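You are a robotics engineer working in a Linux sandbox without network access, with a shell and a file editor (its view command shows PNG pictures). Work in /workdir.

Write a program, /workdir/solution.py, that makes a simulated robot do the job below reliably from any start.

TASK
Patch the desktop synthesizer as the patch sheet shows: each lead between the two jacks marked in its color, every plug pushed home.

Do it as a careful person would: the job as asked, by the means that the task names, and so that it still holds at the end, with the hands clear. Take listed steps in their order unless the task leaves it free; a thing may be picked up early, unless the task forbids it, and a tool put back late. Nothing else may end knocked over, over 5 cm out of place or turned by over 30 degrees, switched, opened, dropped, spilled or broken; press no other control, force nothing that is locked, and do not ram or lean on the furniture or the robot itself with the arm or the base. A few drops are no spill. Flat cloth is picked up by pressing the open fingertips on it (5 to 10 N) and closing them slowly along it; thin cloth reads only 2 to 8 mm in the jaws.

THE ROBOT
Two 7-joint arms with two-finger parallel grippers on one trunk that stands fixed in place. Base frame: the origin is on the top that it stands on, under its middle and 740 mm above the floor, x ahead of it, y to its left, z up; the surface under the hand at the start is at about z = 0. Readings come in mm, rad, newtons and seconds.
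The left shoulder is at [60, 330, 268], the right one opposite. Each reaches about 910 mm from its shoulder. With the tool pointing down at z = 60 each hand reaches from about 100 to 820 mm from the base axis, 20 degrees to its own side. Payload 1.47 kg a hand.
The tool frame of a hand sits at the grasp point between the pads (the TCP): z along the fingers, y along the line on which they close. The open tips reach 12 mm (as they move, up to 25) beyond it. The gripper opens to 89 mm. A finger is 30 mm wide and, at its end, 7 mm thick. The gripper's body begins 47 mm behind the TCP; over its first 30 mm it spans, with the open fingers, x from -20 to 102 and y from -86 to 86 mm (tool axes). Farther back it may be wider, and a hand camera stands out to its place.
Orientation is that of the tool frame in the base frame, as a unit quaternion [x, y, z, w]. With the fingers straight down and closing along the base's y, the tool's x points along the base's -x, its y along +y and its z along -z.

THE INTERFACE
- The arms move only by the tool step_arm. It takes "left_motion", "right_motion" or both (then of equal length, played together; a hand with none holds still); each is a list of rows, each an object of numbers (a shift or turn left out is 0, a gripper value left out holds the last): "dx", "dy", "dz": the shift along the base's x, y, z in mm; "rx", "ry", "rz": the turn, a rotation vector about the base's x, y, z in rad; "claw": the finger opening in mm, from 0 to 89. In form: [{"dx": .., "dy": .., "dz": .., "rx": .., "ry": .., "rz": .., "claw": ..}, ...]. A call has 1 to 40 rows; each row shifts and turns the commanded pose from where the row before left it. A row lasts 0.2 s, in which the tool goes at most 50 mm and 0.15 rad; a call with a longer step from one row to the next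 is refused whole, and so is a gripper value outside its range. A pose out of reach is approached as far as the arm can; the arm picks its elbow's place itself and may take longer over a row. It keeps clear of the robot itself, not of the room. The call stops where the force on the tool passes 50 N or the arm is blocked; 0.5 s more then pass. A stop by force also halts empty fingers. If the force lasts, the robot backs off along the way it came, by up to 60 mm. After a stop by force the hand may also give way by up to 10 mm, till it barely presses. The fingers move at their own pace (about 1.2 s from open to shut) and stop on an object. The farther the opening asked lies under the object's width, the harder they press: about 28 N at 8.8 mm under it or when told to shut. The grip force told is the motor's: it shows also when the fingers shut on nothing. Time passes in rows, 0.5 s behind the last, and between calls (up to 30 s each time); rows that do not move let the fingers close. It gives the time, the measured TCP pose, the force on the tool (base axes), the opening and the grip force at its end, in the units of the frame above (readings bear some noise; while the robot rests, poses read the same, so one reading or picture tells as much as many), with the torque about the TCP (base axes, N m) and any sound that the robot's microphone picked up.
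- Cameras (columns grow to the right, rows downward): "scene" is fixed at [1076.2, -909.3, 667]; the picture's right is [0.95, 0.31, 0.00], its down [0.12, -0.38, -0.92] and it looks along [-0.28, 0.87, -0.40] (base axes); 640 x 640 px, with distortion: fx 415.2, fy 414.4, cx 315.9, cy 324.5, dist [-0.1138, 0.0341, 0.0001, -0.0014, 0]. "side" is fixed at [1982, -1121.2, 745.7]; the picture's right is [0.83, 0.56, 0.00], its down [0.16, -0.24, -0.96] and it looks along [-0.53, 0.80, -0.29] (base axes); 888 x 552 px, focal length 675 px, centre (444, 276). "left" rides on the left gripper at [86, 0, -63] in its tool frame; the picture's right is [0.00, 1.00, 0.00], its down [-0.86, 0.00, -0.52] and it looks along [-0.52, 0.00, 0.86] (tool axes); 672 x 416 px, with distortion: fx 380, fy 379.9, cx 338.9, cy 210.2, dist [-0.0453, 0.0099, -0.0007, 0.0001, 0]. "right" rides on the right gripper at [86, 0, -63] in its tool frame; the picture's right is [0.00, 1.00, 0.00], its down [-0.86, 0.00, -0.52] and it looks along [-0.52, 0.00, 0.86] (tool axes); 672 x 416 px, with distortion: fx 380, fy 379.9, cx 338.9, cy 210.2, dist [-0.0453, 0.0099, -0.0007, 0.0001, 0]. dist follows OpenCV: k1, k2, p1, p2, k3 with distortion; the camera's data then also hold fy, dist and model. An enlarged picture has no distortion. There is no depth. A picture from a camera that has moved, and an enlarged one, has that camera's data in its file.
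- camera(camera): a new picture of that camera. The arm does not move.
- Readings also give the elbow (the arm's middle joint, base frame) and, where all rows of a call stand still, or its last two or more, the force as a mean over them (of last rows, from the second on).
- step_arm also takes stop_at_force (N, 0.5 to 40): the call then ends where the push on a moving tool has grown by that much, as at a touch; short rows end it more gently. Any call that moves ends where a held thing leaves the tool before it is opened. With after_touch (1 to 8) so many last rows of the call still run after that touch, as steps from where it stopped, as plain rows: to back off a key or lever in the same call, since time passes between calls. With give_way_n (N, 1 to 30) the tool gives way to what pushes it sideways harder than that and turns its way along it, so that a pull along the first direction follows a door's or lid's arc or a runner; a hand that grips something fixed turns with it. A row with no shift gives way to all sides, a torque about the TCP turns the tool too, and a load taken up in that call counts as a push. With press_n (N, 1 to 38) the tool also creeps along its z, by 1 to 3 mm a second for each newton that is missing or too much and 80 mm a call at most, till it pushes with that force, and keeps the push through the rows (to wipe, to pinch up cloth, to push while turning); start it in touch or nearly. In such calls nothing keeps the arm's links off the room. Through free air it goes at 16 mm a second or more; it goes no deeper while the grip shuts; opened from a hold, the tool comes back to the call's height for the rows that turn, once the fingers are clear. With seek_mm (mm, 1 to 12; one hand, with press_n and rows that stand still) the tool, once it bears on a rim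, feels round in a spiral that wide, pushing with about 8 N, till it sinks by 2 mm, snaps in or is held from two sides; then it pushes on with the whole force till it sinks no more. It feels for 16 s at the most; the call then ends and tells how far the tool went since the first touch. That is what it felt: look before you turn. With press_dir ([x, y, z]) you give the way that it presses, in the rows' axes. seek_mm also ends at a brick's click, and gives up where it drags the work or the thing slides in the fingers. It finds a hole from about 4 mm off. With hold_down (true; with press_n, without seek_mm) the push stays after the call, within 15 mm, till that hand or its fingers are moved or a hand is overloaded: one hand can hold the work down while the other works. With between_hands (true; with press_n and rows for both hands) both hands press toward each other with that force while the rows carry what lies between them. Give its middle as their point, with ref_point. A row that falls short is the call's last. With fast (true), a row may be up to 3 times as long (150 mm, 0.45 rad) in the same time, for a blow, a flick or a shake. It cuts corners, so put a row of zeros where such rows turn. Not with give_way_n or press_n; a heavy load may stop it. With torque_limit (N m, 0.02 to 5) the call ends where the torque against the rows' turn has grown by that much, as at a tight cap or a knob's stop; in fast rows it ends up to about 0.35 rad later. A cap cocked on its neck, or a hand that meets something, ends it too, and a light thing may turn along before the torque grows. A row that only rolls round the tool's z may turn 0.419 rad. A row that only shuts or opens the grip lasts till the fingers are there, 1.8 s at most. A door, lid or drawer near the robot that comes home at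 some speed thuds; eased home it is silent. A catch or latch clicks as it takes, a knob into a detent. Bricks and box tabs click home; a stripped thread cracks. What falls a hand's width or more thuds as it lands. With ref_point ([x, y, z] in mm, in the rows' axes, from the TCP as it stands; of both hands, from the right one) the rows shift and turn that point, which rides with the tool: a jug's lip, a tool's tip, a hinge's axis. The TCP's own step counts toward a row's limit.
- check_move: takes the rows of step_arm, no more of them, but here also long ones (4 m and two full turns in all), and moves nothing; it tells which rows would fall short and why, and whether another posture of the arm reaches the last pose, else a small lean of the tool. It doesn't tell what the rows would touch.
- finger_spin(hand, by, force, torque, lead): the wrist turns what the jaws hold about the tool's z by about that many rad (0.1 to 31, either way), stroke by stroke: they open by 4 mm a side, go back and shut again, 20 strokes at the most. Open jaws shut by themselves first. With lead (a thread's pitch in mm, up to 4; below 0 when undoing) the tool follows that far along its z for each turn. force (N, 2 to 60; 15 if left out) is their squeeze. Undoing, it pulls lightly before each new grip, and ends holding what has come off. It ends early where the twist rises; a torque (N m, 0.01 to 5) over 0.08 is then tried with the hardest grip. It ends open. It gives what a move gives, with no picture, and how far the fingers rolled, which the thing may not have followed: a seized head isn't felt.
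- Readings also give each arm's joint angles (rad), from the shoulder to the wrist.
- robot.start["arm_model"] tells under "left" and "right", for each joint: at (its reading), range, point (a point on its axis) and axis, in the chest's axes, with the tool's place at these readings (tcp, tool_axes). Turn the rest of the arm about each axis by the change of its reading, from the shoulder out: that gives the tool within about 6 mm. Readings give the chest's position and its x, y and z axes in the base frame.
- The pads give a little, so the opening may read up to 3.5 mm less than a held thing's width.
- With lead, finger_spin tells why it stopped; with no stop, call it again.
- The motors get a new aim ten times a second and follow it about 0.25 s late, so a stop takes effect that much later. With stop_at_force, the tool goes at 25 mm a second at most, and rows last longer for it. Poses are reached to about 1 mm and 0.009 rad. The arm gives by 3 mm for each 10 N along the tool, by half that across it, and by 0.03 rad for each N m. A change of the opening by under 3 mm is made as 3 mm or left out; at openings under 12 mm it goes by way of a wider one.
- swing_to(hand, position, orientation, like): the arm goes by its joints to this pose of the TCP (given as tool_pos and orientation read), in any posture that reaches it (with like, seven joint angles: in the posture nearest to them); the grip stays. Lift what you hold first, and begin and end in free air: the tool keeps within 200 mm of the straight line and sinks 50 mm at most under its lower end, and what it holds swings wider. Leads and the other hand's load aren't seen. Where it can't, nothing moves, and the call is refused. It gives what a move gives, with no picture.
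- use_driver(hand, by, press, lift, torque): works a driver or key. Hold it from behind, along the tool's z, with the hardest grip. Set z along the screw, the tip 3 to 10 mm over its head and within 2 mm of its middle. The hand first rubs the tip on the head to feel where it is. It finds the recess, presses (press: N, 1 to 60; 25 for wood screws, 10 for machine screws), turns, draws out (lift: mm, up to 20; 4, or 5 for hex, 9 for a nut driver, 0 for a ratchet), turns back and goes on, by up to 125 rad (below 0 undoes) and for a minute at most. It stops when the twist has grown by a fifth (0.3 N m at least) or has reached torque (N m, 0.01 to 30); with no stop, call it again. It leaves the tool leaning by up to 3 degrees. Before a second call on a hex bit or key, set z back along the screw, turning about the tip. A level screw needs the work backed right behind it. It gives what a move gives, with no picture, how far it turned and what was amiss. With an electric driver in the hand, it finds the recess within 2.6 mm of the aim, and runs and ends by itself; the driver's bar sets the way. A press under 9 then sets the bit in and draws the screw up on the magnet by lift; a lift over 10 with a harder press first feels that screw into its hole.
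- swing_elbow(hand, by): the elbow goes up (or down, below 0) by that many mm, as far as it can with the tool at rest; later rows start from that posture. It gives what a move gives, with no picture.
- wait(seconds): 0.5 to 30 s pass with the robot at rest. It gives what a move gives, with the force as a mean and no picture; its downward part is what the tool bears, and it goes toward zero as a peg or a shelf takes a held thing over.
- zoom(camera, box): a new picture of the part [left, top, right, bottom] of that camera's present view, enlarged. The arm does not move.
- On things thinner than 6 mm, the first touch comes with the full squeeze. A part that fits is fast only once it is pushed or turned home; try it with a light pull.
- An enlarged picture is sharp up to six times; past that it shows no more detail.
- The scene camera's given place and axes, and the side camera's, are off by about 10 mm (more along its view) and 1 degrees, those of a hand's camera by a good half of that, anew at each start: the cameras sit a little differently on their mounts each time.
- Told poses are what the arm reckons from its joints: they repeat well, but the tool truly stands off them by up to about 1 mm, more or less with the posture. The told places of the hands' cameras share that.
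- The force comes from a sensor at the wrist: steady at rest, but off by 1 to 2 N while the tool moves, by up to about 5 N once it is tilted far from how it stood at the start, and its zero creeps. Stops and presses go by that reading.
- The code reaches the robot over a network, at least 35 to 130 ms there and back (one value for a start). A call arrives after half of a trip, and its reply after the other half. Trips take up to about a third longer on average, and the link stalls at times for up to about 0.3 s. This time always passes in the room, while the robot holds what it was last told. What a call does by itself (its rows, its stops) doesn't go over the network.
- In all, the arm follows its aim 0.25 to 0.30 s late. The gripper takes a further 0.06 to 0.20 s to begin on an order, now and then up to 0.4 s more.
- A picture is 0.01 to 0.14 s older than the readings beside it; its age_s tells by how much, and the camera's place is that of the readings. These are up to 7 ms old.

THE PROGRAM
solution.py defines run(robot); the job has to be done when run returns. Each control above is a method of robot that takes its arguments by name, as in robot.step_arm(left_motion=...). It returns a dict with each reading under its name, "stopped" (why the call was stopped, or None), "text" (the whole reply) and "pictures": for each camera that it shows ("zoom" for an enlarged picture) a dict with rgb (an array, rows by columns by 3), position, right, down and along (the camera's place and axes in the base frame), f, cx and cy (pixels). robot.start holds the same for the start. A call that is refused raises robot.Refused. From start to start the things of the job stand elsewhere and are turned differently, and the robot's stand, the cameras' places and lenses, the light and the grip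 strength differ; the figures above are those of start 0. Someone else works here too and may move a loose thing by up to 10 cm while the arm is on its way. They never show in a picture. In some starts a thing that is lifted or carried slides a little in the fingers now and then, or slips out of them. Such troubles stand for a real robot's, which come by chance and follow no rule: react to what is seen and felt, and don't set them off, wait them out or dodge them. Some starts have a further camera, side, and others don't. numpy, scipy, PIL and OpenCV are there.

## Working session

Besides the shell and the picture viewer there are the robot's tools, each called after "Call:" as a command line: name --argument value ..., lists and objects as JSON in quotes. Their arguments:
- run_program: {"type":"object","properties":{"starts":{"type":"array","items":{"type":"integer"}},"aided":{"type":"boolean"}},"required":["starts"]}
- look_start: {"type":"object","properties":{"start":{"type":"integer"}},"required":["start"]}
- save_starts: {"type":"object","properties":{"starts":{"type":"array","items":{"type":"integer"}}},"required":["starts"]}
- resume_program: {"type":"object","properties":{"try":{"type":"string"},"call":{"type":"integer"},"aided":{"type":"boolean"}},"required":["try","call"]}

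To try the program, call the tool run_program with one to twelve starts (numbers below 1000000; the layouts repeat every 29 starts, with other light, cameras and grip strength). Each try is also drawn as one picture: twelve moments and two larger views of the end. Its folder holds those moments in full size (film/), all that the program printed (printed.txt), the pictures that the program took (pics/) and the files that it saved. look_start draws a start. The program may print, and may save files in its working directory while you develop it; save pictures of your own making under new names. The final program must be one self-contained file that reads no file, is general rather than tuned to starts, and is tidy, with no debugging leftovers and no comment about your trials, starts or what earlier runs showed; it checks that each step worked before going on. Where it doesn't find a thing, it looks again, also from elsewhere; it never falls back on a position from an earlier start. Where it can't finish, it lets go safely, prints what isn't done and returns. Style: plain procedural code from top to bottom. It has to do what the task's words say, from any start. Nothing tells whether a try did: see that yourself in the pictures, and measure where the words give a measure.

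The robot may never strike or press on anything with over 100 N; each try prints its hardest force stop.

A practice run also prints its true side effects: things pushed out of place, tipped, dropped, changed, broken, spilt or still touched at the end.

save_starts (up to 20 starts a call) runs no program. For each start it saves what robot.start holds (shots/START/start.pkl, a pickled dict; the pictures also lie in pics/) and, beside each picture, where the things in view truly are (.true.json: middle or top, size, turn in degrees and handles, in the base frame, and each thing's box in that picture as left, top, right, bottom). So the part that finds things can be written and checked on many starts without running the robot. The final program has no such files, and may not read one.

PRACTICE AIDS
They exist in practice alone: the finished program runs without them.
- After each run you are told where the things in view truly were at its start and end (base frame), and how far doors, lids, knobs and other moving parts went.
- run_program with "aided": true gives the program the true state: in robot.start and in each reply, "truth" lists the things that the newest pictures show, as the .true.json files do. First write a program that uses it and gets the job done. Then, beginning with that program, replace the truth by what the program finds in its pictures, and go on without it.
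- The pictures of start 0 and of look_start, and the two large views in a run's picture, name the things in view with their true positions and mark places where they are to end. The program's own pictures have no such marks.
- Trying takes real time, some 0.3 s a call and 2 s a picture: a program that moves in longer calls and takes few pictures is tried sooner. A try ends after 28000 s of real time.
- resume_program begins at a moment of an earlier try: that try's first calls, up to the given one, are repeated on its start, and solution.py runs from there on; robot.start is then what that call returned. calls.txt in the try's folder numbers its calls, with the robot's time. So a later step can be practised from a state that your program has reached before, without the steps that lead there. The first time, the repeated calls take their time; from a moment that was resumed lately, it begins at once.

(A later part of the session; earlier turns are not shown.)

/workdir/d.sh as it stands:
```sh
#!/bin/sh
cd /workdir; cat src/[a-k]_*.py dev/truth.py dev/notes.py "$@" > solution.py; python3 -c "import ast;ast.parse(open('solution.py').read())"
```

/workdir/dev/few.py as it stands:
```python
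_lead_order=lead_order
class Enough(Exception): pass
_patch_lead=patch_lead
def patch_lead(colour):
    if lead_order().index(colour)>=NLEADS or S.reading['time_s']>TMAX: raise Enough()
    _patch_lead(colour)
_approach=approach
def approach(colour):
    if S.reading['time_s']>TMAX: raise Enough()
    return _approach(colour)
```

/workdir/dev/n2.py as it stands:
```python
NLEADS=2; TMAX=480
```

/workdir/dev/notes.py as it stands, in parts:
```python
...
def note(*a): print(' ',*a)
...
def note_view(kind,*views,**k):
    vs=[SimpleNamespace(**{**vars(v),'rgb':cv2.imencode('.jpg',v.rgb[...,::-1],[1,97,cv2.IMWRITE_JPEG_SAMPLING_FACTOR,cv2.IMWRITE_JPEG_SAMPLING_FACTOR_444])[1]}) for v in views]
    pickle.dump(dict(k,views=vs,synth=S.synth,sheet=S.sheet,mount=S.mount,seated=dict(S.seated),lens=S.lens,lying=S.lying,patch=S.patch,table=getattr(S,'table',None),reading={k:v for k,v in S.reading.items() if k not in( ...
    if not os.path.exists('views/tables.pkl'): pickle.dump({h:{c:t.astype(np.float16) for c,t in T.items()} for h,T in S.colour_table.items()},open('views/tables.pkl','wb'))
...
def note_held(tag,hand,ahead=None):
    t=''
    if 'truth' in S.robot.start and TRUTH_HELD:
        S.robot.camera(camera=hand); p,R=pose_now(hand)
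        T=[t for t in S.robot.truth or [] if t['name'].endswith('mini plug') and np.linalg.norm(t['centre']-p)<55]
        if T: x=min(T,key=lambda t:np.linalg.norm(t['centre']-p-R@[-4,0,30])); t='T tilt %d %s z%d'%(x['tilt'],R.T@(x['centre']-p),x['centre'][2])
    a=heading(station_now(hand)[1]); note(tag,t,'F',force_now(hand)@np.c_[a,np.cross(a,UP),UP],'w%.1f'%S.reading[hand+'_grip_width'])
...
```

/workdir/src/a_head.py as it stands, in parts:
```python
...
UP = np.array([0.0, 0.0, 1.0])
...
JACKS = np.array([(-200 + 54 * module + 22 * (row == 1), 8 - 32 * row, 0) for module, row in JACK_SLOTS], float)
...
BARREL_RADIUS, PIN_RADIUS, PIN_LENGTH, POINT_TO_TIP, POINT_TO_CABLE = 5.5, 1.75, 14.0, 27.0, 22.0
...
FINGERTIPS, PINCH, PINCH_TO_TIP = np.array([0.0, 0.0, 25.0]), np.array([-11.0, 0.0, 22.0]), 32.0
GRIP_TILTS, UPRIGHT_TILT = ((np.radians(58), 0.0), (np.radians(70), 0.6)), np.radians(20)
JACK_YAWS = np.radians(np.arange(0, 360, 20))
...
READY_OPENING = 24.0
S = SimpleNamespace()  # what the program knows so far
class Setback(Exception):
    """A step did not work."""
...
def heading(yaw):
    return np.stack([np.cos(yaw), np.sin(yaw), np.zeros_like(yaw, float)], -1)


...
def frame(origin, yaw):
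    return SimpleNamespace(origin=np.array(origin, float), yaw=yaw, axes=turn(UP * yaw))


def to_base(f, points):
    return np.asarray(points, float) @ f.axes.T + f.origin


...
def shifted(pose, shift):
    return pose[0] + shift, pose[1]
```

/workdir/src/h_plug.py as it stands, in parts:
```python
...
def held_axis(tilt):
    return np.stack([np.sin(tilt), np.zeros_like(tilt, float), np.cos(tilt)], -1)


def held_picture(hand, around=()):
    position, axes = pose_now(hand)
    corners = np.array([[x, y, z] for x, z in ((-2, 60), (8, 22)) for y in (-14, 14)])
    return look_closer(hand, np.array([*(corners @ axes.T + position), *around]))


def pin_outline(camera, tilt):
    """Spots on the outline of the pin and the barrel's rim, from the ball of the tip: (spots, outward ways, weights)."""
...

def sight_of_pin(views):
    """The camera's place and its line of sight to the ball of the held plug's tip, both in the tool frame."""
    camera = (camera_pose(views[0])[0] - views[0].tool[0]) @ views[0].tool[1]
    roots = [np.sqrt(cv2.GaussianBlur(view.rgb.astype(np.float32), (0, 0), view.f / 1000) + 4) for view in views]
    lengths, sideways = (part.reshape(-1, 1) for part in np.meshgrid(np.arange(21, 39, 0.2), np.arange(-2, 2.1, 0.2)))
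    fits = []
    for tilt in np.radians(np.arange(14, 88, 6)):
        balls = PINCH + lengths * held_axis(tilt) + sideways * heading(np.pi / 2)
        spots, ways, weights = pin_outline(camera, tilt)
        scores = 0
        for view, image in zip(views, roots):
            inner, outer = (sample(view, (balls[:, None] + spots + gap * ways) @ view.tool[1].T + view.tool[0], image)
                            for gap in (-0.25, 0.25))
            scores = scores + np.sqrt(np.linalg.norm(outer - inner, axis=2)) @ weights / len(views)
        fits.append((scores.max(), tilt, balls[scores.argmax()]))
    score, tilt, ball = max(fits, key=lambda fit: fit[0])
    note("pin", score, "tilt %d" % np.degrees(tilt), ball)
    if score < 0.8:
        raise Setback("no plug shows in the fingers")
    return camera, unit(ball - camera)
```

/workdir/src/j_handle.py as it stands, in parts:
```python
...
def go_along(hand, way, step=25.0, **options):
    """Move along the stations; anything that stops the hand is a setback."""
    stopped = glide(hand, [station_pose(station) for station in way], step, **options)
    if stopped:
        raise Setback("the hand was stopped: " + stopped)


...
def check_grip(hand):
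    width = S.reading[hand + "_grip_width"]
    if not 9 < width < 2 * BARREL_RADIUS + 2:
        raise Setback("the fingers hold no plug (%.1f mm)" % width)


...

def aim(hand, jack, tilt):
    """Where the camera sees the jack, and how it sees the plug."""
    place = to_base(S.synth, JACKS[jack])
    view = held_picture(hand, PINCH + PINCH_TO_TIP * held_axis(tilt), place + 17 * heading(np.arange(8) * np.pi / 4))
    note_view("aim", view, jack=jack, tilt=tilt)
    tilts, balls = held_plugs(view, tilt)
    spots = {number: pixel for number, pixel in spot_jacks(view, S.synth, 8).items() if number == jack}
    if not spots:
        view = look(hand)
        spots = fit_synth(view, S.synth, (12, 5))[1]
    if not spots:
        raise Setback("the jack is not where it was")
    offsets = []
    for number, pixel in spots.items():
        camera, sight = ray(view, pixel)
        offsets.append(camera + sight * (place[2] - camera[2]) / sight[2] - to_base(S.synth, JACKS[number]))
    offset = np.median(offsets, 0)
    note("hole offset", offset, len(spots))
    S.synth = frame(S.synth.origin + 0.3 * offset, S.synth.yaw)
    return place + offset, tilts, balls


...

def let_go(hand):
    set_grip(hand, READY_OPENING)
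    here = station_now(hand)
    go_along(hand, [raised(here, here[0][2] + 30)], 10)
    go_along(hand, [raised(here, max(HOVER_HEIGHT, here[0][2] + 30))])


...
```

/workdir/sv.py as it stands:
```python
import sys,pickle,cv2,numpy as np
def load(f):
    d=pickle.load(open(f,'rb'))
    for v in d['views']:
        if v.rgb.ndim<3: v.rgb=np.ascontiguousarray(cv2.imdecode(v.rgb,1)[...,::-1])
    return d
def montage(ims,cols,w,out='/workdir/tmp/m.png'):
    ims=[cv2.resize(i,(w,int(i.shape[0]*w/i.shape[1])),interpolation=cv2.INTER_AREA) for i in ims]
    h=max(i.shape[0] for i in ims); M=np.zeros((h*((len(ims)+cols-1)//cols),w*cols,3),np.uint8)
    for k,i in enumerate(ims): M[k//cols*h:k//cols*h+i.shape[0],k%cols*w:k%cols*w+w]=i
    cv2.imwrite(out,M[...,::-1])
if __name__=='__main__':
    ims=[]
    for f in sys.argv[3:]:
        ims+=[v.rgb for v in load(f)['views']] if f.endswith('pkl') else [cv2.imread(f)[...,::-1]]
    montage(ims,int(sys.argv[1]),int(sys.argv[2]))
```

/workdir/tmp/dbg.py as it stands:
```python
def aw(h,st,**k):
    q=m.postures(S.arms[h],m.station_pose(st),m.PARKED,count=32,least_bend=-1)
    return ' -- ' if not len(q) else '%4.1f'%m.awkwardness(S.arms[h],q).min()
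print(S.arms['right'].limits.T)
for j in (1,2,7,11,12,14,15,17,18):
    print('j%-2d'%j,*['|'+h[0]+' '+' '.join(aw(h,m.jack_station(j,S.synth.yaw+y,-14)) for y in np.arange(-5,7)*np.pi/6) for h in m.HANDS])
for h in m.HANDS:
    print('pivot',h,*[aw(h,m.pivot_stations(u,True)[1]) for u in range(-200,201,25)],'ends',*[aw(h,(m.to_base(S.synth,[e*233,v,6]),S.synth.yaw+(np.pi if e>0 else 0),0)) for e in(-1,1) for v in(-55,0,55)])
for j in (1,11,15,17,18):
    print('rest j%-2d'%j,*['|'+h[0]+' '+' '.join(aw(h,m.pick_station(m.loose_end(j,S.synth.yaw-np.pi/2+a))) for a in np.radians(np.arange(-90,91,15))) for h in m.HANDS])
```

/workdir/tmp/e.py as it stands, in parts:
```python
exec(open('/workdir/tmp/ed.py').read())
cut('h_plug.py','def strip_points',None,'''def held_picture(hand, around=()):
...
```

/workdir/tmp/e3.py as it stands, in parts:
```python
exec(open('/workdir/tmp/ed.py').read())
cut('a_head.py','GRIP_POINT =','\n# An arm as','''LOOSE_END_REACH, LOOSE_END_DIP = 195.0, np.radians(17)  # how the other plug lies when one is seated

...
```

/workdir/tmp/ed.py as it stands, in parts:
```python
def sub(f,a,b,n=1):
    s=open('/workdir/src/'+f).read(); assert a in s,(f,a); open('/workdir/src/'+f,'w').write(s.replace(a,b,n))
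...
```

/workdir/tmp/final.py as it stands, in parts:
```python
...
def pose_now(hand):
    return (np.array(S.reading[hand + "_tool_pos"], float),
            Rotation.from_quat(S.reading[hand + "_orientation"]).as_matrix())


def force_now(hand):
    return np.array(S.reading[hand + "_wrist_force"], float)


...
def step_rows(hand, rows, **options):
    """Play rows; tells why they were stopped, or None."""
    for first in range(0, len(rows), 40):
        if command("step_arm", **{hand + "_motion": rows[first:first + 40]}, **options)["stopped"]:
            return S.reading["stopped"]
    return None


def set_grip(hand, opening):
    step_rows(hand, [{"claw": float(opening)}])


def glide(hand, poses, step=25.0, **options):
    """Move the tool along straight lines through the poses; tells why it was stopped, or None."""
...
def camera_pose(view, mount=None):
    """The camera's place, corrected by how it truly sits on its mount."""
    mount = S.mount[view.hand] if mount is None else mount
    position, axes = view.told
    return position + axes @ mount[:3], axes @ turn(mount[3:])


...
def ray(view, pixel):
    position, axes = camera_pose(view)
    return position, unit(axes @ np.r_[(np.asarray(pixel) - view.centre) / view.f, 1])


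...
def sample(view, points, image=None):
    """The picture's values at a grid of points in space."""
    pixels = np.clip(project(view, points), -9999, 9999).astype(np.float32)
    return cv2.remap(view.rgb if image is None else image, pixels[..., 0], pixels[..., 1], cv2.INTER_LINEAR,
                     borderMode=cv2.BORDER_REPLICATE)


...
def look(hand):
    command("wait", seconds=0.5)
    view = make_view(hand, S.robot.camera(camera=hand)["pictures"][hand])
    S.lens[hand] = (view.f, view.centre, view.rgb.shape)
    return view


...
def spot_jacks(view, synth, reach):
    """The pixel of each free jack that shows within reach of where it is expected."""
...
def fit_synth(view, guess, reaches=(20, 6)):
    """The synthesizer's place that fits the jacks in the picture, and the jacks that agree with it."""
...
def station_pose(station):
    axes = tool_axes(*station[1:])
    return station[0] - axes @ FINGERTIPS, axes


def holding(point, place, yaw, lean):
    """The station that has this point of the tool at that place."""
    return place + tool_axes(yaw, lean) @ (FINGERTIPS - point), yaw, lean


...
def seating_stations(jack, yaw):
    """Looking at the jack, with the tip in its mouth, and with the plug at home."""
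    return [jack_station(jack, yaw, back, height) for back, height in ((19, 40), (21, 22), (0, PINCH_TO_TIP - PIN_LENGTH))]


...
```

```bash
cd /workdir; cat tmp/ed.py; cat > tmp/e1.py <<'EOF'
exec(open('/workdir/tmp/ed.py').read())
s=open('/workdir/src/h_plug.py').read()
i=s.index('def sight_of_pin')
s=s[:i]+'''def find_tip(views, level, expected_tilt):
    """Where the ball of the held plug's tip is in the tool; in the last picture it stands at that level."""
    position, axes = views[-1].tool
    camera = (camera_pose(views[-1])[0] - position) @ axes
    roots = [np.sqrt(cv2.GaussianBlur(view.rgb.astype(np.float32), (0, 0), view.f / 1000) + 4) for view in views]
    ahead, sideways = (part.reshape(-1, 1) for part in np.meshgrid(np.arange(-9, 33, 0.2), np.arange(-2, 2.1, 0.2)))
    arms = (ahead * np.cross(UP, axes[:, 1]) + sideways * axes[:, 1] + (level - (position + axes @ PINCH)[2]) * UP) @ axes
    fits = [(0, None)]
    for tilt in np.radians(np.arange(4, 90, 4)):
        near = arms[np.abs(np.arctan2(arms[:, 0], arms[:, 2]) - tilt) < 0.09]
        if len(near):
            spots, ways, weights = pin_outline(camera, tilt)
            contrast = 1
            for view, image in zip(views, roots):
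                inner, outer = (sample(view, (PINCH + near[:, None] + spots + gap * ways) @ view.tool[1].T + view.tool[0], image)
                                for gap in (-0.25, 0.25))
                contrast = contrast * (np.linalg.norm(outer - inner, axis=2) + 0.15)
            scores = (contrast ** (0.5 / len(views)) @ weights - 0.5 * (tilt - expected_tilt) ** 2
                      - 0.003 * (np.linalg.norm(near, axis=1) - PINCH_TO_TIP) ** 2)
            fits.append((scores.max(), PINCH + near[scores.argmax()]))
    score, ball = max(fits, key=lambda fit: fit[0])
    note("pin", score, ball)
    if score < 0.6:
        raise Setback("no plug shows in the fingers")
    return ball
'''
open('/workdir/src/h_plug.py','w').write(s)
s=open('/workdir/src/j_handle.py').read()
i=s.index('def aim('); j=s.index('def let_go')
s=s[:i]+'''def aim(hand, jack):
    """Where the camera sees the jack, and the picture, which shows the plug too."""
    place = to_base(S.synth, JACKS[jack])
    view = close = held_picture(hand, place + 17 * heading(np.arange(8) * np.pi / 4))
    spots = {number: pixel for number, pixel in spot_jacks(view, S.synth, 8).items() if number == jack}
    if not spots:
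        view = look(hand)
        spots = fit_synth(view, S.synth, (12, 5))[1]
    if not spots:
        raise Setback("the jack is not where it was")
    offsets = []
    for number, pixel in spots.items():
        camera, sight = ray(view, pixel)
        offsets.append(camera + sight * (place[2] - camera[2]) / sight[2] - to_base(S.synth, JACKS[number]))
    offset = np.median(offsets, 0)
    note("hole offset", offset, len(spots))
    S.synth = frame(S.synth.origin + 0.3 * offset, S.synth.yaw)
    return place + offset, close


def pinch_now(hand):
    position, axes = pose_now(hand)
    return position + axes @ PINCH


def push_now(hand):
    return force_now(hand) - S.force_zero


def feel_tip(hand, hole, tilt, view):
    """Touch the panel beside the jack and look again: gives where the ball of the plug's tip is in the tool."""
    position, axes = pose_now(hand)
    beside = hole + 5 * axes[:, 1] - axes @ (PINCH + PINCH_TO_TIP * held_axis(tilt))
    glide(hand, [(np.r_[beside[:2], position[2] - 3], axes)], 4, stop_at_force=3)
    if not glide(hand, [shifted(pose_now(hand), (hole[2] + 14 - pinch_now(hand)[2]) * UP)], 1.2, stop_at_force=2.5):
        raise Setback("the pin did not meet the panel")
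    views = [view, held_picture(hand)]
    note_view("tip", *views, hole=hole, tilt=tilt)
    note_held("touch %.1f" % (pinch_now(hand) - hole)[2], hand)
    return find_tip(views, hole[2] + PIN_RADIUS, tilt)


def stand_up(hand, hole, yaw, ball):
    """Set the tip into the jack's mouth and, pressing lightly, take the pinch over it; tells whether the tip is in."""
    axes, ahead = pose_now(hand)[1], heading(yaw)
    reach, caught = (axes @ (ball - PINCH)) @ ahead, False
    glide(hand, [shifted(pose_now(hand), 4 * UP)], 4)
    for height in (3.5, 1.7, 0):
        glide(hand, [(hole - np.clip(reach / 15, 0, 1) * ahead + (PIN_RADIUS + height) * UP - axes @ ball, axes)], 3)
    for count in range(12):
        rest = (hole - pinch_now(hand)) @ ahead + (1.5 if caught else 0)
        if count and (rest < 0.5 or not caught and reach - rest > 11):
            break
        steps = int(np.clip(np.ceil(rest), 1, 4))
        shift = ahead * min(rest / steps, 1.0)
        step_rows(hand, [{}] * (2 * (count == 0)) + [dict(dx=shift[0], dy=shift[1])] * steps,
                  press_n=float(np.clip(2.7 + S.force_zero[2], 1, 6)), press_dir=[0, 0, -1])
        caught = caught or push_now(hand) @ ahead < -2
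        note_held("arc %s" % ((pinch_now(hand) - hole) @ np.c_[ahead, axes[:, 1], UP]), hand)
    sunk = np.linalg.norm(ball - PINCH) + PIN_RADIUS - (pinch_now(hand) - hole)[2]
    note("caught", caught, "sunk", sunk)
    return caught or reach < 9 and sunk > 1.8


def press(hand, most, lowest):
    """Push down in steps, giving way sideways, till the plug snaps in and a little more; tells whether it did."""
    snapped, waited, push = False, 0, push_now(hand)
    note("from", pinch_now(hand)[2] - lowest)
    while not (snapped and push[2] > 13) and waited < 4 and pinch_now(hand)[2] > lowest:
        down = np.clip(0.35 * ((17 if snapped else most) - push[2]), 0, 2.2)
        waited += down < 1 or snapped
        if step_rows(hand, [dict(dx=0.22 * push[0], dy=0.22 * push[1], dz=-down)]):
            break
        snapped, push = snapped or "snap" in S.reading["text"], push_now(hand)
        note("  press", pinch_now(hand)[2] - lowest, push, snapped)
    for _ in range(2):
        push = push_now(hand)
        if np.linalg.norm(push) > 5:
            step_rows(hand, [dict(dx=0.15 * push[0], dy=0.15 * push[1], dz=0.27 * push[2])])
    return snapped


def held_by_jack(hand):
    """Whether the plug resists a small move to the side."""
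    pose, pushes = pose_now(hand), []
    for way in (1, -1):
        glide(hand, [shifted(pose, 3 * way * pose[1][:, 1] + UP)], 3)
        pushes.append(push_now(hand) @ pose[1][:, 1])
    glide(hand, [pose], 3)
    note("sideways", np.array(pushes))
    return pushes[1] - pushes[0] > 4


def push_in(plan):
    """Put the held plug into the jack and press it home, with a new grip if it slides or sticks."""
    hand, tilt = plan.hand, plan.tilt
    for _ in range(3):
        go_along(hand, seating_stations(plan.jack, plan.yaw)[:1], 5, stop_at_force=6)
        check_grip(hand)
        hole, view = aim(hand, plan.jack)
        S.force_zero = force_now(hand)
        ball = feel_tip(hand, hole, tilt, view)
        tilt = np.arctan2(*(ball - PINCH)[[0, 2]])
        if stand_up(hand, hole, plan.yaw, ball):
            if press(hand, 30, hole[2] + 13):
                return
            note_held("stuck", hand)
            if held_by_jack(hand):
                break
            tilt = UPRIGHT_TILT
        glide(hand, [shifted(pose_now(hand), 14 * UP)], 5)
    else:
        raise Setback("the pin did not find the jack")
    for _ in range(2):
        set_grip(hand, READY_OPENING)
        glide(hand, [station_pose(holding(np.array([0, 0, 19]), hole + 22 * UP, plan.yaw, -UPRIGHT_TILT))], 3, stop_at_force=8)
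        set_grip(hand, 0)
        note_held("regrip", hand)
        if press(hand, 42, hole[2] + 13):
            return
    raise Setback("the plug did not go home")


'''+s[j:]
open('/workdir/src/j_handle.py','w').write(s)
sub('a_head.py','GRIP_TILTS, UPRIGHT_TILT = ((np.radians(58), 0.0), (np.radians(70), 0.6))','GRIP_TILTS, UPRIGHT_TILT = ((np.radians(55), 0.0), (np.radians(68), 0.6))')
EOF
python3 tmp/e1.py; ./d.sh dev/n2.py dev/few.py; grep -n "tool_point" src/*; cat src/g_survey.py
```

```text
def sub(f,a,b,n=1):
    s=open('/workdir/src/'+f).read(); assert a in s,(f,a); open('/workdir/src/'+f,'w').write(s.replace(a,b,n))
def cut(f,a,b,new):
    s=open('/workdir/src/'+f).read(); i=s.index(a); j=s.index(b,i) if b else len(s); open('/workdir/src/'+f,'w').write(s[:i]+new+s[j:])

# ---------------------------------------------------------------- getting to know the table

def survey():
    """Find the synthesizer and the sheet from high above; gives the pictures that showed them."""
    for hand in HANDS:
        position, axes = pose_now(hand)
        if position[2] < 330:
            glide(hand, [(np.r_[position[:2], 335], axes)])
    for x, y, height in ((320, 200, 650), (260, 150, 700), (400, 260, 620)):
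        for hand in sorted(HANDS, key=lambda h: abs(pose_now(h)[0][1])):
            travel_to_pose(hand, viewpoint(np.array([x, y if hand == "left" else -y, 0]), 0, 0, height))
        views = [look(hand) for hand in HANDS]
        synth, spots = find_synth(views)
        if len(spots) < 8:
            continue
        S.synth = synth
        score, sheet = find_sheet(views)
        if score > 0.4:
            S.sheet, S.free_height = sheet, ARCH_HEIGHT
            return views
    raise Setback("the synthesizer and its sheet were not found")


def look_from(hand, target, yaw, slant, distance):
    """A list with the picture from that viewpoint, empty where the hand cannot get there."""
    return [look(hand)] if travel_to_pose(hand, viewpoint(target, yaw, slant, distance)) else []


def look_round(target, twist=0.0):
    """Pictures of a place from three sides, by the hand that has it at a good distance."""
    for hand in sorted(HANDS, key=lambda h: abs(np.linalg.norm(target - foot_of(h)) - 400)):
        park(other_hand(hand))
        outward = yaw_of(target - foot_of(hand)) + twist
        views = [view for yaw in (-0.9, 0, 0.9) for view in look_from(hand, target, outward + yaw, 0.28, 430)]
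        if len(views) > 1:
            return views
    return []


def look_nearer(hand):
    """A list with the picture from much nearer along the line of sight, empty where the hand cannot get there."""
    here = station_now(hand)
    sight = pose_now(hand)[1] @ [-np.sin(CAMERA_TILT), 0, np.cos(CAMERA_TILT)]
    near = here[0] + sight * (PANEL_HEIGHT + 65 - here[0][2]) / sight[2], *here[1:]
    if not can_follow(hand, way_through(hand, [here, near])):
        return []
    go_along(hand, [near], 40)
    view = look(hand)
    go_along(hand, [here], 40)
    return [view]


def panel_views(hand, twist, near=False):
    u = np.clip(to_frame(S.synth, [400, foot_of(hand)[1] / 3, 0])[0], -100, 100)
    target = to_base(S.synth, [u, -24, 0])
    views = []
    for yaw, slant, distance in ((-1.4, 0.5, 380), (-0.5, 0.6, 400), (0.4, 0.25, 360), (1.4, 0.5, 380)):
        seen = look_from(hand, target, yaw_of(target - foot_of(hand)) + yaw + twist, slant, distance)
        views += seen + (look_nearer(hand) if seen and near and slant > 0.4 else [])
    return views


def calibrate_hands():
    """Let each hand look at the panel from several sides, till its camera is known well; gives the pictures."""
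    for twist in (0.0, 0.3, -0.3):
        views = []
        for hand in HANDS:
            park(other_hand(hand))
            set_grip(hand, READY_OPENING)
            views += panel_views(hand, twist, near=True)
        if calibrate(views):
            return views
        survey()
    raise Setback("the jacks could not be measured")


def read_patch():
    """Read the sheet until two pictures agree."""
    readings = []
    for hand in HANDS[::-1]:
        park(other_hand(hand))
        for aside, slant in ((0.15, 0.65), (-0.15, 0.55), (0.45, 0.7), (-0.45, 0.7)):
            for view in look_from(hand, on_sheet(S.sheet, 0.0, 255.0), S.sheet.yaw - np.pi / 2 + aside, slant, 420):
                score, sheet = fit_sheet([view], S.sheet)
                if score < 0.45:
                    score, sheet = find_sheet([view])
                if score < 0.45:
                    continue
                S.sheet, patch = sheet, read_sheet(view, sheet)
                if patch and patch in readings:
                    return patch
                readings.append(patch)
    raise Setback("the sheet could not be read")
```

```bash
cd /workdir; echo "NLEADS=4; TMAX=800" > dev/n4.py; echo "NLEADS=8; TMAX=2600" > dev/n8.py; ./d.sh dev/n4.py dev/few.py; cat tmp/t8.py; cat dev/truth.py
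```

```text
import sys; sys.path.insert(0,'/workdir')
import pickle,time,glob,numpy as np,cv2,json
import solution as m
from types import SimpleNamespace as NS
np.set_printoptions(precision=1,suppress=True,linewidth=170)
S=m.S
exec('\n'.join(l for l in open('/workdir/dev/notes.py').read().split('def note_held')[0].split('def describe')[1:]).join(['def describe','']),m.__dict__)
for s in map(int,sys.argv[1:]):
    d=pickle.load(open(f'/workdir/runs/016_start{s}/views/survey.pkl','rb'))
    m.get_ready(NS(start=pickle.load(open(f'/workdir/shots/{s}/start.pkl','rb'))))
    S.synth,S.sheet,S.mount,S.reading,S.patch=d['synth'],d['sheet'],d['mount'],d['reading'],d['patch']; S.free_height=190
    T=[v.truth for v in d['views']+d['cal']]+[S.robot.start.get('truth')]+[json.load(open(f)) for f in glob.glob(f'/workdir/shots/{s}/pics/*.true.json')]
    T=[t if not isinstance(t,dict) else t.get('things') for t in T]
    S.lying={c:m.true_plugs(T,c) for c in m.COLOURS}
    for c,p in S.lying.items():
        if len(p)==1: p.append(NS(point=p[0].point-294*p[0].axis,axis=-p[0].axis))
    def lane(c,a,b,w):
        A,B=S.lying[a],S.lying[b]
        S.lying[c]=[NS(point=p.point+w*(min(B,key=lambda o:np.linalg.norm(o.point-p.point)).point-p.point),axis=p.axis) for p in A]
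    lane('pink','yellow','blue',.5); lane('white','yellow','blue',-.5); lane('purple','red','green',-1)
    pts=[p.point[:2] for P in S.lying.values() for p in P]+[m.foot_of(h)[:2] for h in m.HANDS]
    S.table=cv2.convexHull(np.array(pts,np.float32))
    S.moves=dict.fromkeys(S.patch,0)
    print('start',s,'feet',np.array([m.to_frame(S.synth,m.foot_of(h)) for h in m.HANDS])[:,:2].ravel())
    if 'DBG' in __import__('os').environ: exec(open('/workdir/tmp/dbg.py').read()); break
    for c in m.lead_order():
        for k in range(4):
            if not m.loose_count(c): break
            t=time.time(); p=m.choose_plan(c,S.lying[c])
            print(c[:3] if k==0 else '  |',p and m.describe(p),'%.0fs'%(time.time()-t),end='\n' if p is None or k==3 or p.jack is not None and m.loose_count(c)==1 else '')
            if p is None: break
            S.reading=dict(S.reading); S.reading[p.hand+'_joint angles']=p.posture; S.reading[m.other_hand(p.hand)+'_joint angles']=m.PARKED
            if p.jack is None: S.lying[c]=p.laid; S.moves[c]+=1; continue
            S.seated[p.jack]=c
            S.lying[c]=p.laid
        for j in S.patch[c]: S.seated[j]=c
        S.lying[c]=[]

def true_plugs(truths,colour):
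    """plugs of that colour from truth lists (latest wins)"""
    out=[]
    for T in truths[::-1]:
        if not T: continue
        L=[t for t in T if t['name']==colour+' mini lead']
        for t in T:
            if t['name']==colour+' mini plug':
                c=np.array(t['centre'],float)
                if any(np.linalg.norm(c-o.centre)<15 for o in out): continue
                LL=L or [t for U in truths[::-1] if U for t in U if t['name']==colour+' mini lead']
                if not LL: continue
                e=min((np.array(x,float) for x in LL[0]['corners']),key=lambda x:np.linalg.norm(x-c))
                ax=unit(c-e)
                if t['tilt']==90: ax=unit(ax*[1,1,0]); c[2]-=.5
                out.append(SimpleNamespace(centre=c,axis=ax,point=c-6.5*ax))
    return out
```

Call:
run_program --starts '[2,5,7]' --aided true

```text
start 2: the program ran to its end; ended at 841 s after 685 calls; force stops 0; side effects: none; picture: runs/022_start2/film.png
truly, at the start (base frame, mm): red mini lead middle [507.0, -374.0, 11.0]; red mini plug middle [660.0, -372.0, 14.0], turned -92.0 degrees; red mini plug middle [353.0, -376.0, 14.0], turned 88.0 degrees; orange mini lead middle [508.0, -438.0, 11.0]; orange mini plug middle [661.0, -436.0, 14.0], turned -92.0 degrees; orange mini plug middle [354.0, -440.0, 14.0], turned 88.0 degrees; yellow mini lead middle [485.0, 234.0, 11.0]; yellow mini plug middle [638.0, 234.0, 14.0], turned -92.0 degrees; green mini lead middle [507.0, -406.0, 11.0]; green mini plug middle [661.0, -404.0, 14.0], turned -92.0 degrees; green mini plug middle [354.0, -408.0, 14.0], turned 88.0 degrees; blue mini lead middle [485.0, 298.0, 11.0]; blue mini plug middle [638.0, 298.0, 14.0], turned -92.0 degrees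; purple mini lead middle [506.0, -342.0, 11.0]; purple mini plug middle [660.0, -340.0, 14.0], turned -92.0 degrees; purple mini plug middle [353.0, -344.0, 14.0], turned 88.0 degrees
truly, at the end (base frame, mm): red mini lead middle [423.0, -231.0, 119.0]; red mini plug middle [417.0, -215.0, 57.0], turned 123.0 degrees; red mini plug middle [487.0, -261.0, 57.0], turned 55.0 degrees; orange mini lead middle [427.0, -191.0, 140.0]; orange mini plug middle [481.0, -208.0, 57.0], turned 177.0 degrees; orange mini plug middle [411.0, -161.0, 57.0], turned -58.0 degrees; yellow mini lead middle [340.0, -59.0, 83.0]; yellow mini plug middle [380.0, 39.0, 56.0], turned -58.0 degrees; yellow mini plug middle [405.0, -108.0, 57.0], turned 177.0 degrees; green mini lead middle [507.0, -406.0, 11.0]; green mini plug middle [661.0, -404.0, 14.0], turned -91.0 degrees; green mini plug middle [354.0, -408.0, 14.0], turned 89.0 degrees; blue mini lead middle [485.0, 298.0, 11.0]; blue mini plug middle [639.0, 298.0, 14.0], turned -92.0 degrees; blue mini plug middle [331.0, 298.0, 14.0], turned 88.0 degrees; purple mini lead middle [506.0, -342.0, 11.0]

start 5: the program ran to its end; ended at 834 s after 683 calls; force stops 0; side effects: none; picture: runs/022_start5/film.png
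truly, at the start (base frame, mm): red mini lead middle [483.0, -295.0, 11.0]; red mini plug middle [637.0, -297.0, 14.0], turned -93.0 degrees; red mini plug middle [330.0, -294.0, 14.0], turned 87.0 degrees; orange mini lead middle [482.0, -359.0, 11.0]; orange mini plug middle [636.0, -361.0, 14.0], turned -93.0 degrees; orange mini plug middle [329.0, -358.0, 14.0], turned 87.0 degrees; yellow mini lead middle [485.0, 334.0, 11.0]; yellow mini plug middle [638.0, 334.0, 14.0], turned -92.0 degrees; yellow mini plug middle [332.0, 334.0, 14.0], turned 88.0 degrees; green mini lead middle [483.0, -327.0, 11.0]; green mini plug middle [636.0, -329.0, 14.0], turned -93.0 degrees; green mini plug middle [329.0, -326.0, 14.0], turned 87.0 degrees; blue mini lead middle [485.0, 398.0, 11.0]; blue mini plug middle [638.0, 398.0, 14.0], turned -92.0 degrees; blue mini plug middle [332.0, 398.0, 14.0], turned 88.0 degrees; purple mini lead middle [484.0, -263.0, 11.0]
truly, at the end (base frame, mm): red mini lead middle [419.0, -147.0, 142.0]; red mini plug middle [398.0, -121.0, 57.0], turned -67.0 degrees; red mini plug middle [460.0, -178.0, 57.0], turned 71.0 degrees; orange mini lead middle [425.0, -110.0, 141.0]; orange mini plug middle [401.0, -67.0, 57.0], turned -111.0 degrees; orange mini plug middle [462.0, -124.0, 57.0], turned 125.0 degrees; yellow mini lead middle [453.0, -74.0, 80.0]; yellow mini plug middle [522.0, -33.0, 8.0], turned 174.0 degrees; yellow mini plug middle [403.0, -13.0, 57.0], turned -112.0 degrees; green mini lead middle [415.0, -2.0, 117.0]; green mini plug middle [406.0, 41.0, 57.0], turned 157.0 degrees; green mini plug middle [465.0, -70.0, 57.0], turned -73.0 degrees; blue mini lead middle [485.0, 398.0, 11.0]; blue mini plug middle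 [638.0, 398.0, 14.0], turned -92.0 degrees; blue mini plug middle [332.0, 398.0, 14.0], turned 88.0 degrees; purple mini lead middle [484.0, -263.0, 11.0]

start 7: the program ran to its end; ended at 816 s after 677 calls; force stops 0; side effects: none; picture: runs/022_start7/film.png
truly, at the start (base frame, mm): red mini lead middle [485.0, -274.0, 11.0]; red mini plug middle [638.0, -274.0, 14.0], turned -93.0 degrees; red mini plug middle [332.0, -274.0, 14.0], turned 87.0 degrees; orange mini lead middle [485.0, -338.0, 11.0]; orange mini plug middle [638.0, -338.0, 14.0], turned -92.0 degrees; orange mini plug middle [332.0, -338.0, 14.0], turned 88.0 degrees; yellow mini lead middle [485.0, 334.0, 11.0]; yellow mini plug middle [638.0, 334.0, 14.0], turned -92.0 degrees; yellow mini plug middle [332.0, 334.0, 14.0], turned 88.0 degrees; green mini lead middle [485.0, -306.0, 11.0]; green mini plug middle [638.0, -306.0, 14.0], turned -93.0 degrees; green mini plug middle [332.0, -306.0, 14.0], turned 87.0 degrees; blue mini lead middle [485.0, 398.0, 11.0]; blue mini plug middle [638.0, 398.0, 14.0], turned -92.0 degrees; blue mini plug middle [332.0, 398.0, 14.0], turned 88.0 degrees; purple mini lead middle [485.0, -242.0, 11.0]
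truly, at the end (base frame, mm): red mini lead middle [415.0, -145.0, 140.0]; red mini plug middle [405.0, -112.0, 57.0], turned -75.0 degrees; red mini plug middle [459.0, -176.0, 57.0], turned 85.0 degrees; orange mini lead middle [439.0, -99.0, 144.0]; orange mini plug middle [414.0, -59.0, 57.0], turned -118.0 degrees; orange mini plug middle [468.0, -123.0, 57.0], turned 117.0 degrees; yellow mini lead middle [371.0, 61.0, 89.0]; yellow mini plug middle [423.0, -6.0, 57.0], turned 161.0 degrees; yellow mini plug middle [427.0, 146.0, 56.0], turned -77.0 degrees; green mini lead middle [514.0, -151.0, 70.0]; green mini plug middle [624.0, -209.0, 7.0], turned 97.0 degrees; green mini plug middle [477.0, -70.0, 57.0], turned -99.0 degrees; blue mini lead middle [485.0, 398.0, 11.0]; blue mini plug middle [639.0, 398.0, 14.0], turned -92.0 degrees; blue mini plug middle [331.0, 398.0, 14.0], turned 88.0 degrees; purple mini lead middle [485.0, -242.0, 11.0]
```

```bash
cd /workdir; cat > l.sh <<'EOF'
#!/bin/sh
# l.sh run start [extra-exclude]
grep -v -E "found|  press|from |arc |hole offset|picked|then |calibrated${3:+|$3}" /workdir/runs/$1_start$2/log.txt | cut -c1-140 | tr -s ' '
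EOF
./l.sh 022 2; ./l.sh 022 5 'touch|pin '
```

```text
 197.4 plan red r j1 1.6 t55 yaw 140 H 345 rest [ -53 -141 -41] -30
 216.4 seen 0.94 [-300.8 84.2 -34.7] yaw 84 dip -7 off 1 err [-1.1 1.8 1.8] 7 deg
 244.6 touch 25.9 T tilt 42 [-0.6 0.4 28.7] z66 F [-0. 0.7 0.5] w11.2
 244.6 pin 2.09 [15.5 -0.7 37.9]
 259.1 caught True sunk 7.45
 272.2 == red 1 real 338 cpu 32
 272.2 plan red r j2 0.5 t55 yaw -20 H 135 
 285.9 seen 0.93 [ -92. -135.2 -37.8] yaw 70 dip 30 off 39 err [-1.3 0.5 2.1] 13 deg
 285.9 plan red r j2 0.9 t55 yaw -20 H 135 
 314.8 touch 24.9 T tilt 48 [-0.5 1.4 28.8] z65 F [-0.3 -0. -0.3] w11.2
 314.8 pin 1.67 [15.9 2. 37. ]
 328.3 caught True sunk 3.00
 342.7 == red 2 real 453 cpu 33
 342.7 plan orange r j4 2.1 t55 yaw -120 H 345 rest [ 1 -141 -41] -30
 356.2 seen 0.92 [-393. -199.7 -35. ] yaw -95 dip -4 off 1 err [-1.4 -0.5 1.5] 4 deg
 387.0 touch 29.6 T tilt 32 [-2.2 -0.1 31.2] z68 F [0.1 0.9 0.7] w11.2
 387.0 pin 2.01 [12.5 -0. 43.2]
 398.5 caught True sunk 3.47
 411.7 == orange 3 real 603 cpu 36
 411.7 plan orange r j5 0.5 t55 yaw -20 H 135 
 419.6 seen 0.81 [-52.5 -95.1 -28.1] yaw -103 dip 54 off 72 err [-0.6 -0.7 0.8] 2 deg
 442.6 touch 29.7 T tilt 25 [-2.7 -0.2 30.3] z69 F [-0.5 -0.2 -0.1] w11.2
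 442.6 pin 1.65 [ 9. 0.3 44.4]
 453.0 caught True sunk 3.46
 464.6 == orange 4 real 749 cpu 37
 464.6 plan yellow l j8 3.5 t68 yaw -120 H 345 rest [ 71 -122 -41] -50
 484.0 seen 0.91 [310.6 33.3 -36.2] yaw 83 dip -1 off 0 err [-0.2 -0.5 0.3] 1 deg
 515.6 touch 28.1 T tilt 34 [ 0.1 0.4 29.7] z67 F [ 0.3 -0.4 0.5] w11.2
 515.6 pin 1.68 [13.8 0.6 41. ]
 528.6 caught True sunk 3.73
 544.5 == yellow 5 real 957 cpu 41
 544.5 plan yellow l j3 1.1 t55 yaw -40 H 225 
 554.2 seen 0.78 [108.8 21.7 6.1] yaw -62 dip -8 off 67 err [-0.5 0.7 0.6] 8 deg
 554.2 The yellow lead: no way to take a plug of the yellow lead
 554.2 == fail_yellow 5 real 972 cpu 43
 606.5 The yellow lead: no way to take a plug of the yellow lead
 606.5 == fail_yellow 5 real 1040 cpu 48
 666.7 The yellow lead: no way to take a plug of the yellow lead
 666.7 == fail_yellow 5 real 1114 cpu 53
 698.7 The yellow lead: no way to take a plug of the yellow lead
 698.7 == fail_yellow 5 real 1151 cpu 56
 840.7 enough
 180.3 plan red r j1 1.6 t55 yaw 160 H 345 rest [ -53 -141 -41] -30
 205.0 seen 0.94 [-320.7 61.5 -35.7] yaw 91 dip -5 off 1 err [-1.7 -0.7 0.8] 5 deg
 254.4 caught True sunk 4.86
 266.4 == red 1 real 341 cpu 33
 266.4 plan red r j2 0.6 t55 yaw -20 H 135 
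 278.9 seen 0.98 [ -30.8 -203.8 -40.7] yaw -64 dip 19 off 66 err [ 0.7 0.1 -0.5] 3 deg
 316.7 caught True sunk 2.42
 330.6 == red 2 real 455 cpu 35
 330.6 plan orange r j5 1.9 t54 yaw -20 H 345 rest [-190 -161 -41] -120
 345.2 seen 0.92 [-376.1 -231.5 -36. ] yaw -88 dip -3 off 1 err [-0.9 -0.1 0.5] 3 deg
 385.9 caught True sunk 3.67
 398.6 == orange 3 real 607 cpu 38
 398.6 plan orange r j4 0.6 t55 yaw -100 H 135 
 412.2 seen 0.86 [-197.1 -124. -28.1] yaw -57 dip 54 off 39 err [ 0. -0.4 -0.1] 4 deg
 445.5 caught True sunk 3.21
 459.9 == orange 4 real 757 cpu 39
 459.9 plan yellow l j8 2.7 t55 yaw -20 H 345 rest [ -38 -162 -41] -90
 482.4 seen 0.91 [306.2 86.5 -36.4] yaw 92 dip -5 off 0 err [-1.2 -0.1 0.1] 5 deg
 527.4 caught True sunk 4.86
 540.9 == yellow 5 real 967 cpu 42
 540.9 plan yellow l j3 1.2 t55 yaw -60 H 225 
 552.7 seen 0.91 [ -58.9 -110. -38.5] yaw -10 dip 24 off 56 err [-0.4 -0.9 1.4] 6 deg
 552.7 The yellow lead: no way to take a plug of the yellow lead
 552.7 == fail_yellow 5 real 983 cpu 44
 577.8 The yellow lead: no way to take a plug of the yellow lead
 577.8 == fail_yellow 5 real 1017 cpu 47
 603.4 The yellow lead: no way to take a plug of the yellow lead
 603.4 == fail_yellow 5 real 1048 cpu 51
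 621.1 The yellow lead: no way to take a plug of the yellow lead
 621.1 == fail_yellow 5 real 1071 cpu 53
 638.6 The yellow lead: no way to take a plug of the yellow lead
 638.6 == fail_yellow 5 real 1095 cpu 56
 659.6 plan yellow l j3 1.0 t44 yaw -60 H 225 
 670.9 seen 0.94 [ -58.6 -109.6 -40. ] yaw -12 dip 17 off 4 err [ 0.2 -0.5 -0.1] 0 deg
 670.9 The yellow lead: no way to take a plug of the yellow lead
 670.9 == fail_yellow 5 real 1132 cpu 60
 695.0 The yellow lead: no way to take a plug of the yellow lead
 695.0 == fail_yellow 5 real 1161 cpu 64
 701.0 plan green r j7 1.7 t55 yaw 20 H 345 rest [-201 -186 -41] -130
 712.7 seen 0.94 [-352.6 60.1 -35.2] yaw 90 dip -6 off 2 err [-2.4 -0.7 1.3] 7 deg
 753.1 caught True sunk 7.13
 767.1 == green 6 real 1327 cpu 68
 767.1 plan green r j10 0.7 t55 yaw -20 H 150 
 780.0 seen 0.93 [-206.3 -134. -41.1] yaw -47 dip 23 off 52 err [-0.2 -0.4 -1.2] 4 deg
 818.2 caught True sunk 5.33
 833.4 == green 7 real 1511 cpu 69
 833.4 enough
```

```bash
cd /workdir; ./l.sh 022 7 'touch|pin |caught'; python3 sv.py 3 620 runs/022_start2/s0272_red.jpg runs/022_start2/s0411_orange.jpg runs/022_start2/s0544_yellow.jpg runs/022_start5/s0266_red.jpg runs/022_start5/s0398_orange.jpg runs/022_start5/s0540_yellow.jpg
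```

```text
 179.4 plan red r j1 1.6 t55 yaw -180 H 345 rest [ -53 -141 -41] -30
 204.1 seen 0.94 [-316. 46.6 -35.8] yaw 98 dip -5 off 0 err [-0.2 -1. 0.7] 5 deg
 264.6 == red 1 real 345 cpu 34
 264.6 plan red r j2 0.7 t55 yaw -20 H 135 
 275.5 seen 0.95 [ -47.9 -194.8 -40.2] yaw -79 dip 20 off 54 err [-1.4 0.2 1. ] 4 deg
 322.1 == red 2 real 445 cpu 35
 322.1 plan orange r j5 2.0 t55 yaw -20 H 345 rest [-190 -161 -41] -120
 335.4 seen 0.92 [-330.5 -251.7 -35.3] yaw -80 dip -4 off 1 err [-2.1 0.8 1.2] 4 deg
 389.7 == orange 3 real 599 cpu 38
 389.7 plan orange r j4 0.6 t55 yaw -100 H 135 
 401.6 seen 0.70 [-198.7 -96.2 -25.7] yaw -49 dip 60 off 67 err [-0.9 0.4 0.6] 0 deg
 412.1 The orange lead: the fingers hold no plug (0.0 mm)
 412.1 == fail_orange 3 real 637 cpu 39
 427.2 plan orange r j4 0.3 t33 yaw -100 H 135 
 437.6 seen 0.86 [-198.9 -97. -26.5] yaw -50 dip 64 off 0 err [ 0.1 0.1 -0.2] 3 deg
 477.3 == orange 4 real 783 cpu 42
 477.3 plan yellow l j8 3.2 t55 yaw -100 H 345 rest [157 -26 9] -10
 500.2 The yellow lead: no free way for the left arm
 500.2 == fail_yellow 4 real 814 cpu 48
 530.1 plan yellow l j8 2.9 t55 yaw -100 H 345 rest [157 -26 9] -10
 549.1 seen 0.88 [ 331.2 -139.7 -35.5] yaw -80 dip -5 off 1 err [-1.1 -0.2 1. ] 5 deg
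 604.6 == yellow 5 real 1050 cpu 58
 604.6 plan yellow l j3 1.0 t55 yaw -40 H 225 
 615.7 seen 0.79 [110.6 36.1 8.6] yaw -65 dip -10 off 77 err [-0.4 1.1 3.1] 10 deg
 615.7 The yellow lead: no way to take a plug of the yellow lead
 615.7 == fail_yellow 5 real 1066 cpu 59
 634.8 The yellow lead: no way to take a plug of the yellow lead
 634.8 == fail_yellow 5 real 1094 cpu 62
 666.3 The yellow lead: no way to take a plug of the yellow lead
 666.3 == fail_yellow 5 real 1131 cpu 66
 683.6 The yellow lead: no way to take a plug of the yellow lead
 683.6 == fail_yellow 5 real 1152 cpu 69
 704.1 The yellow lead: no way to take a plug of the yellow lead
 704.1 == fail_yellow 5 real 1178 cpu 72
 735.5 The yellow lead: no way to take a plug of the yellow lead
 735.5 == fail_yellow 5 real 1216 cpu 75
 738.7 plan green r j7 2.1 t55 yaw -20 H 345 rest [-201 -186 -41] -130
 757.9 seen 0.95 [-347.1 40.8 -35.8] yaw 98 dip -6 off 0 err [-1.3 -1.1 0.7] 6 deg
 815.7 == green 6 real 1370 cpu 80
 815.7 enough
```

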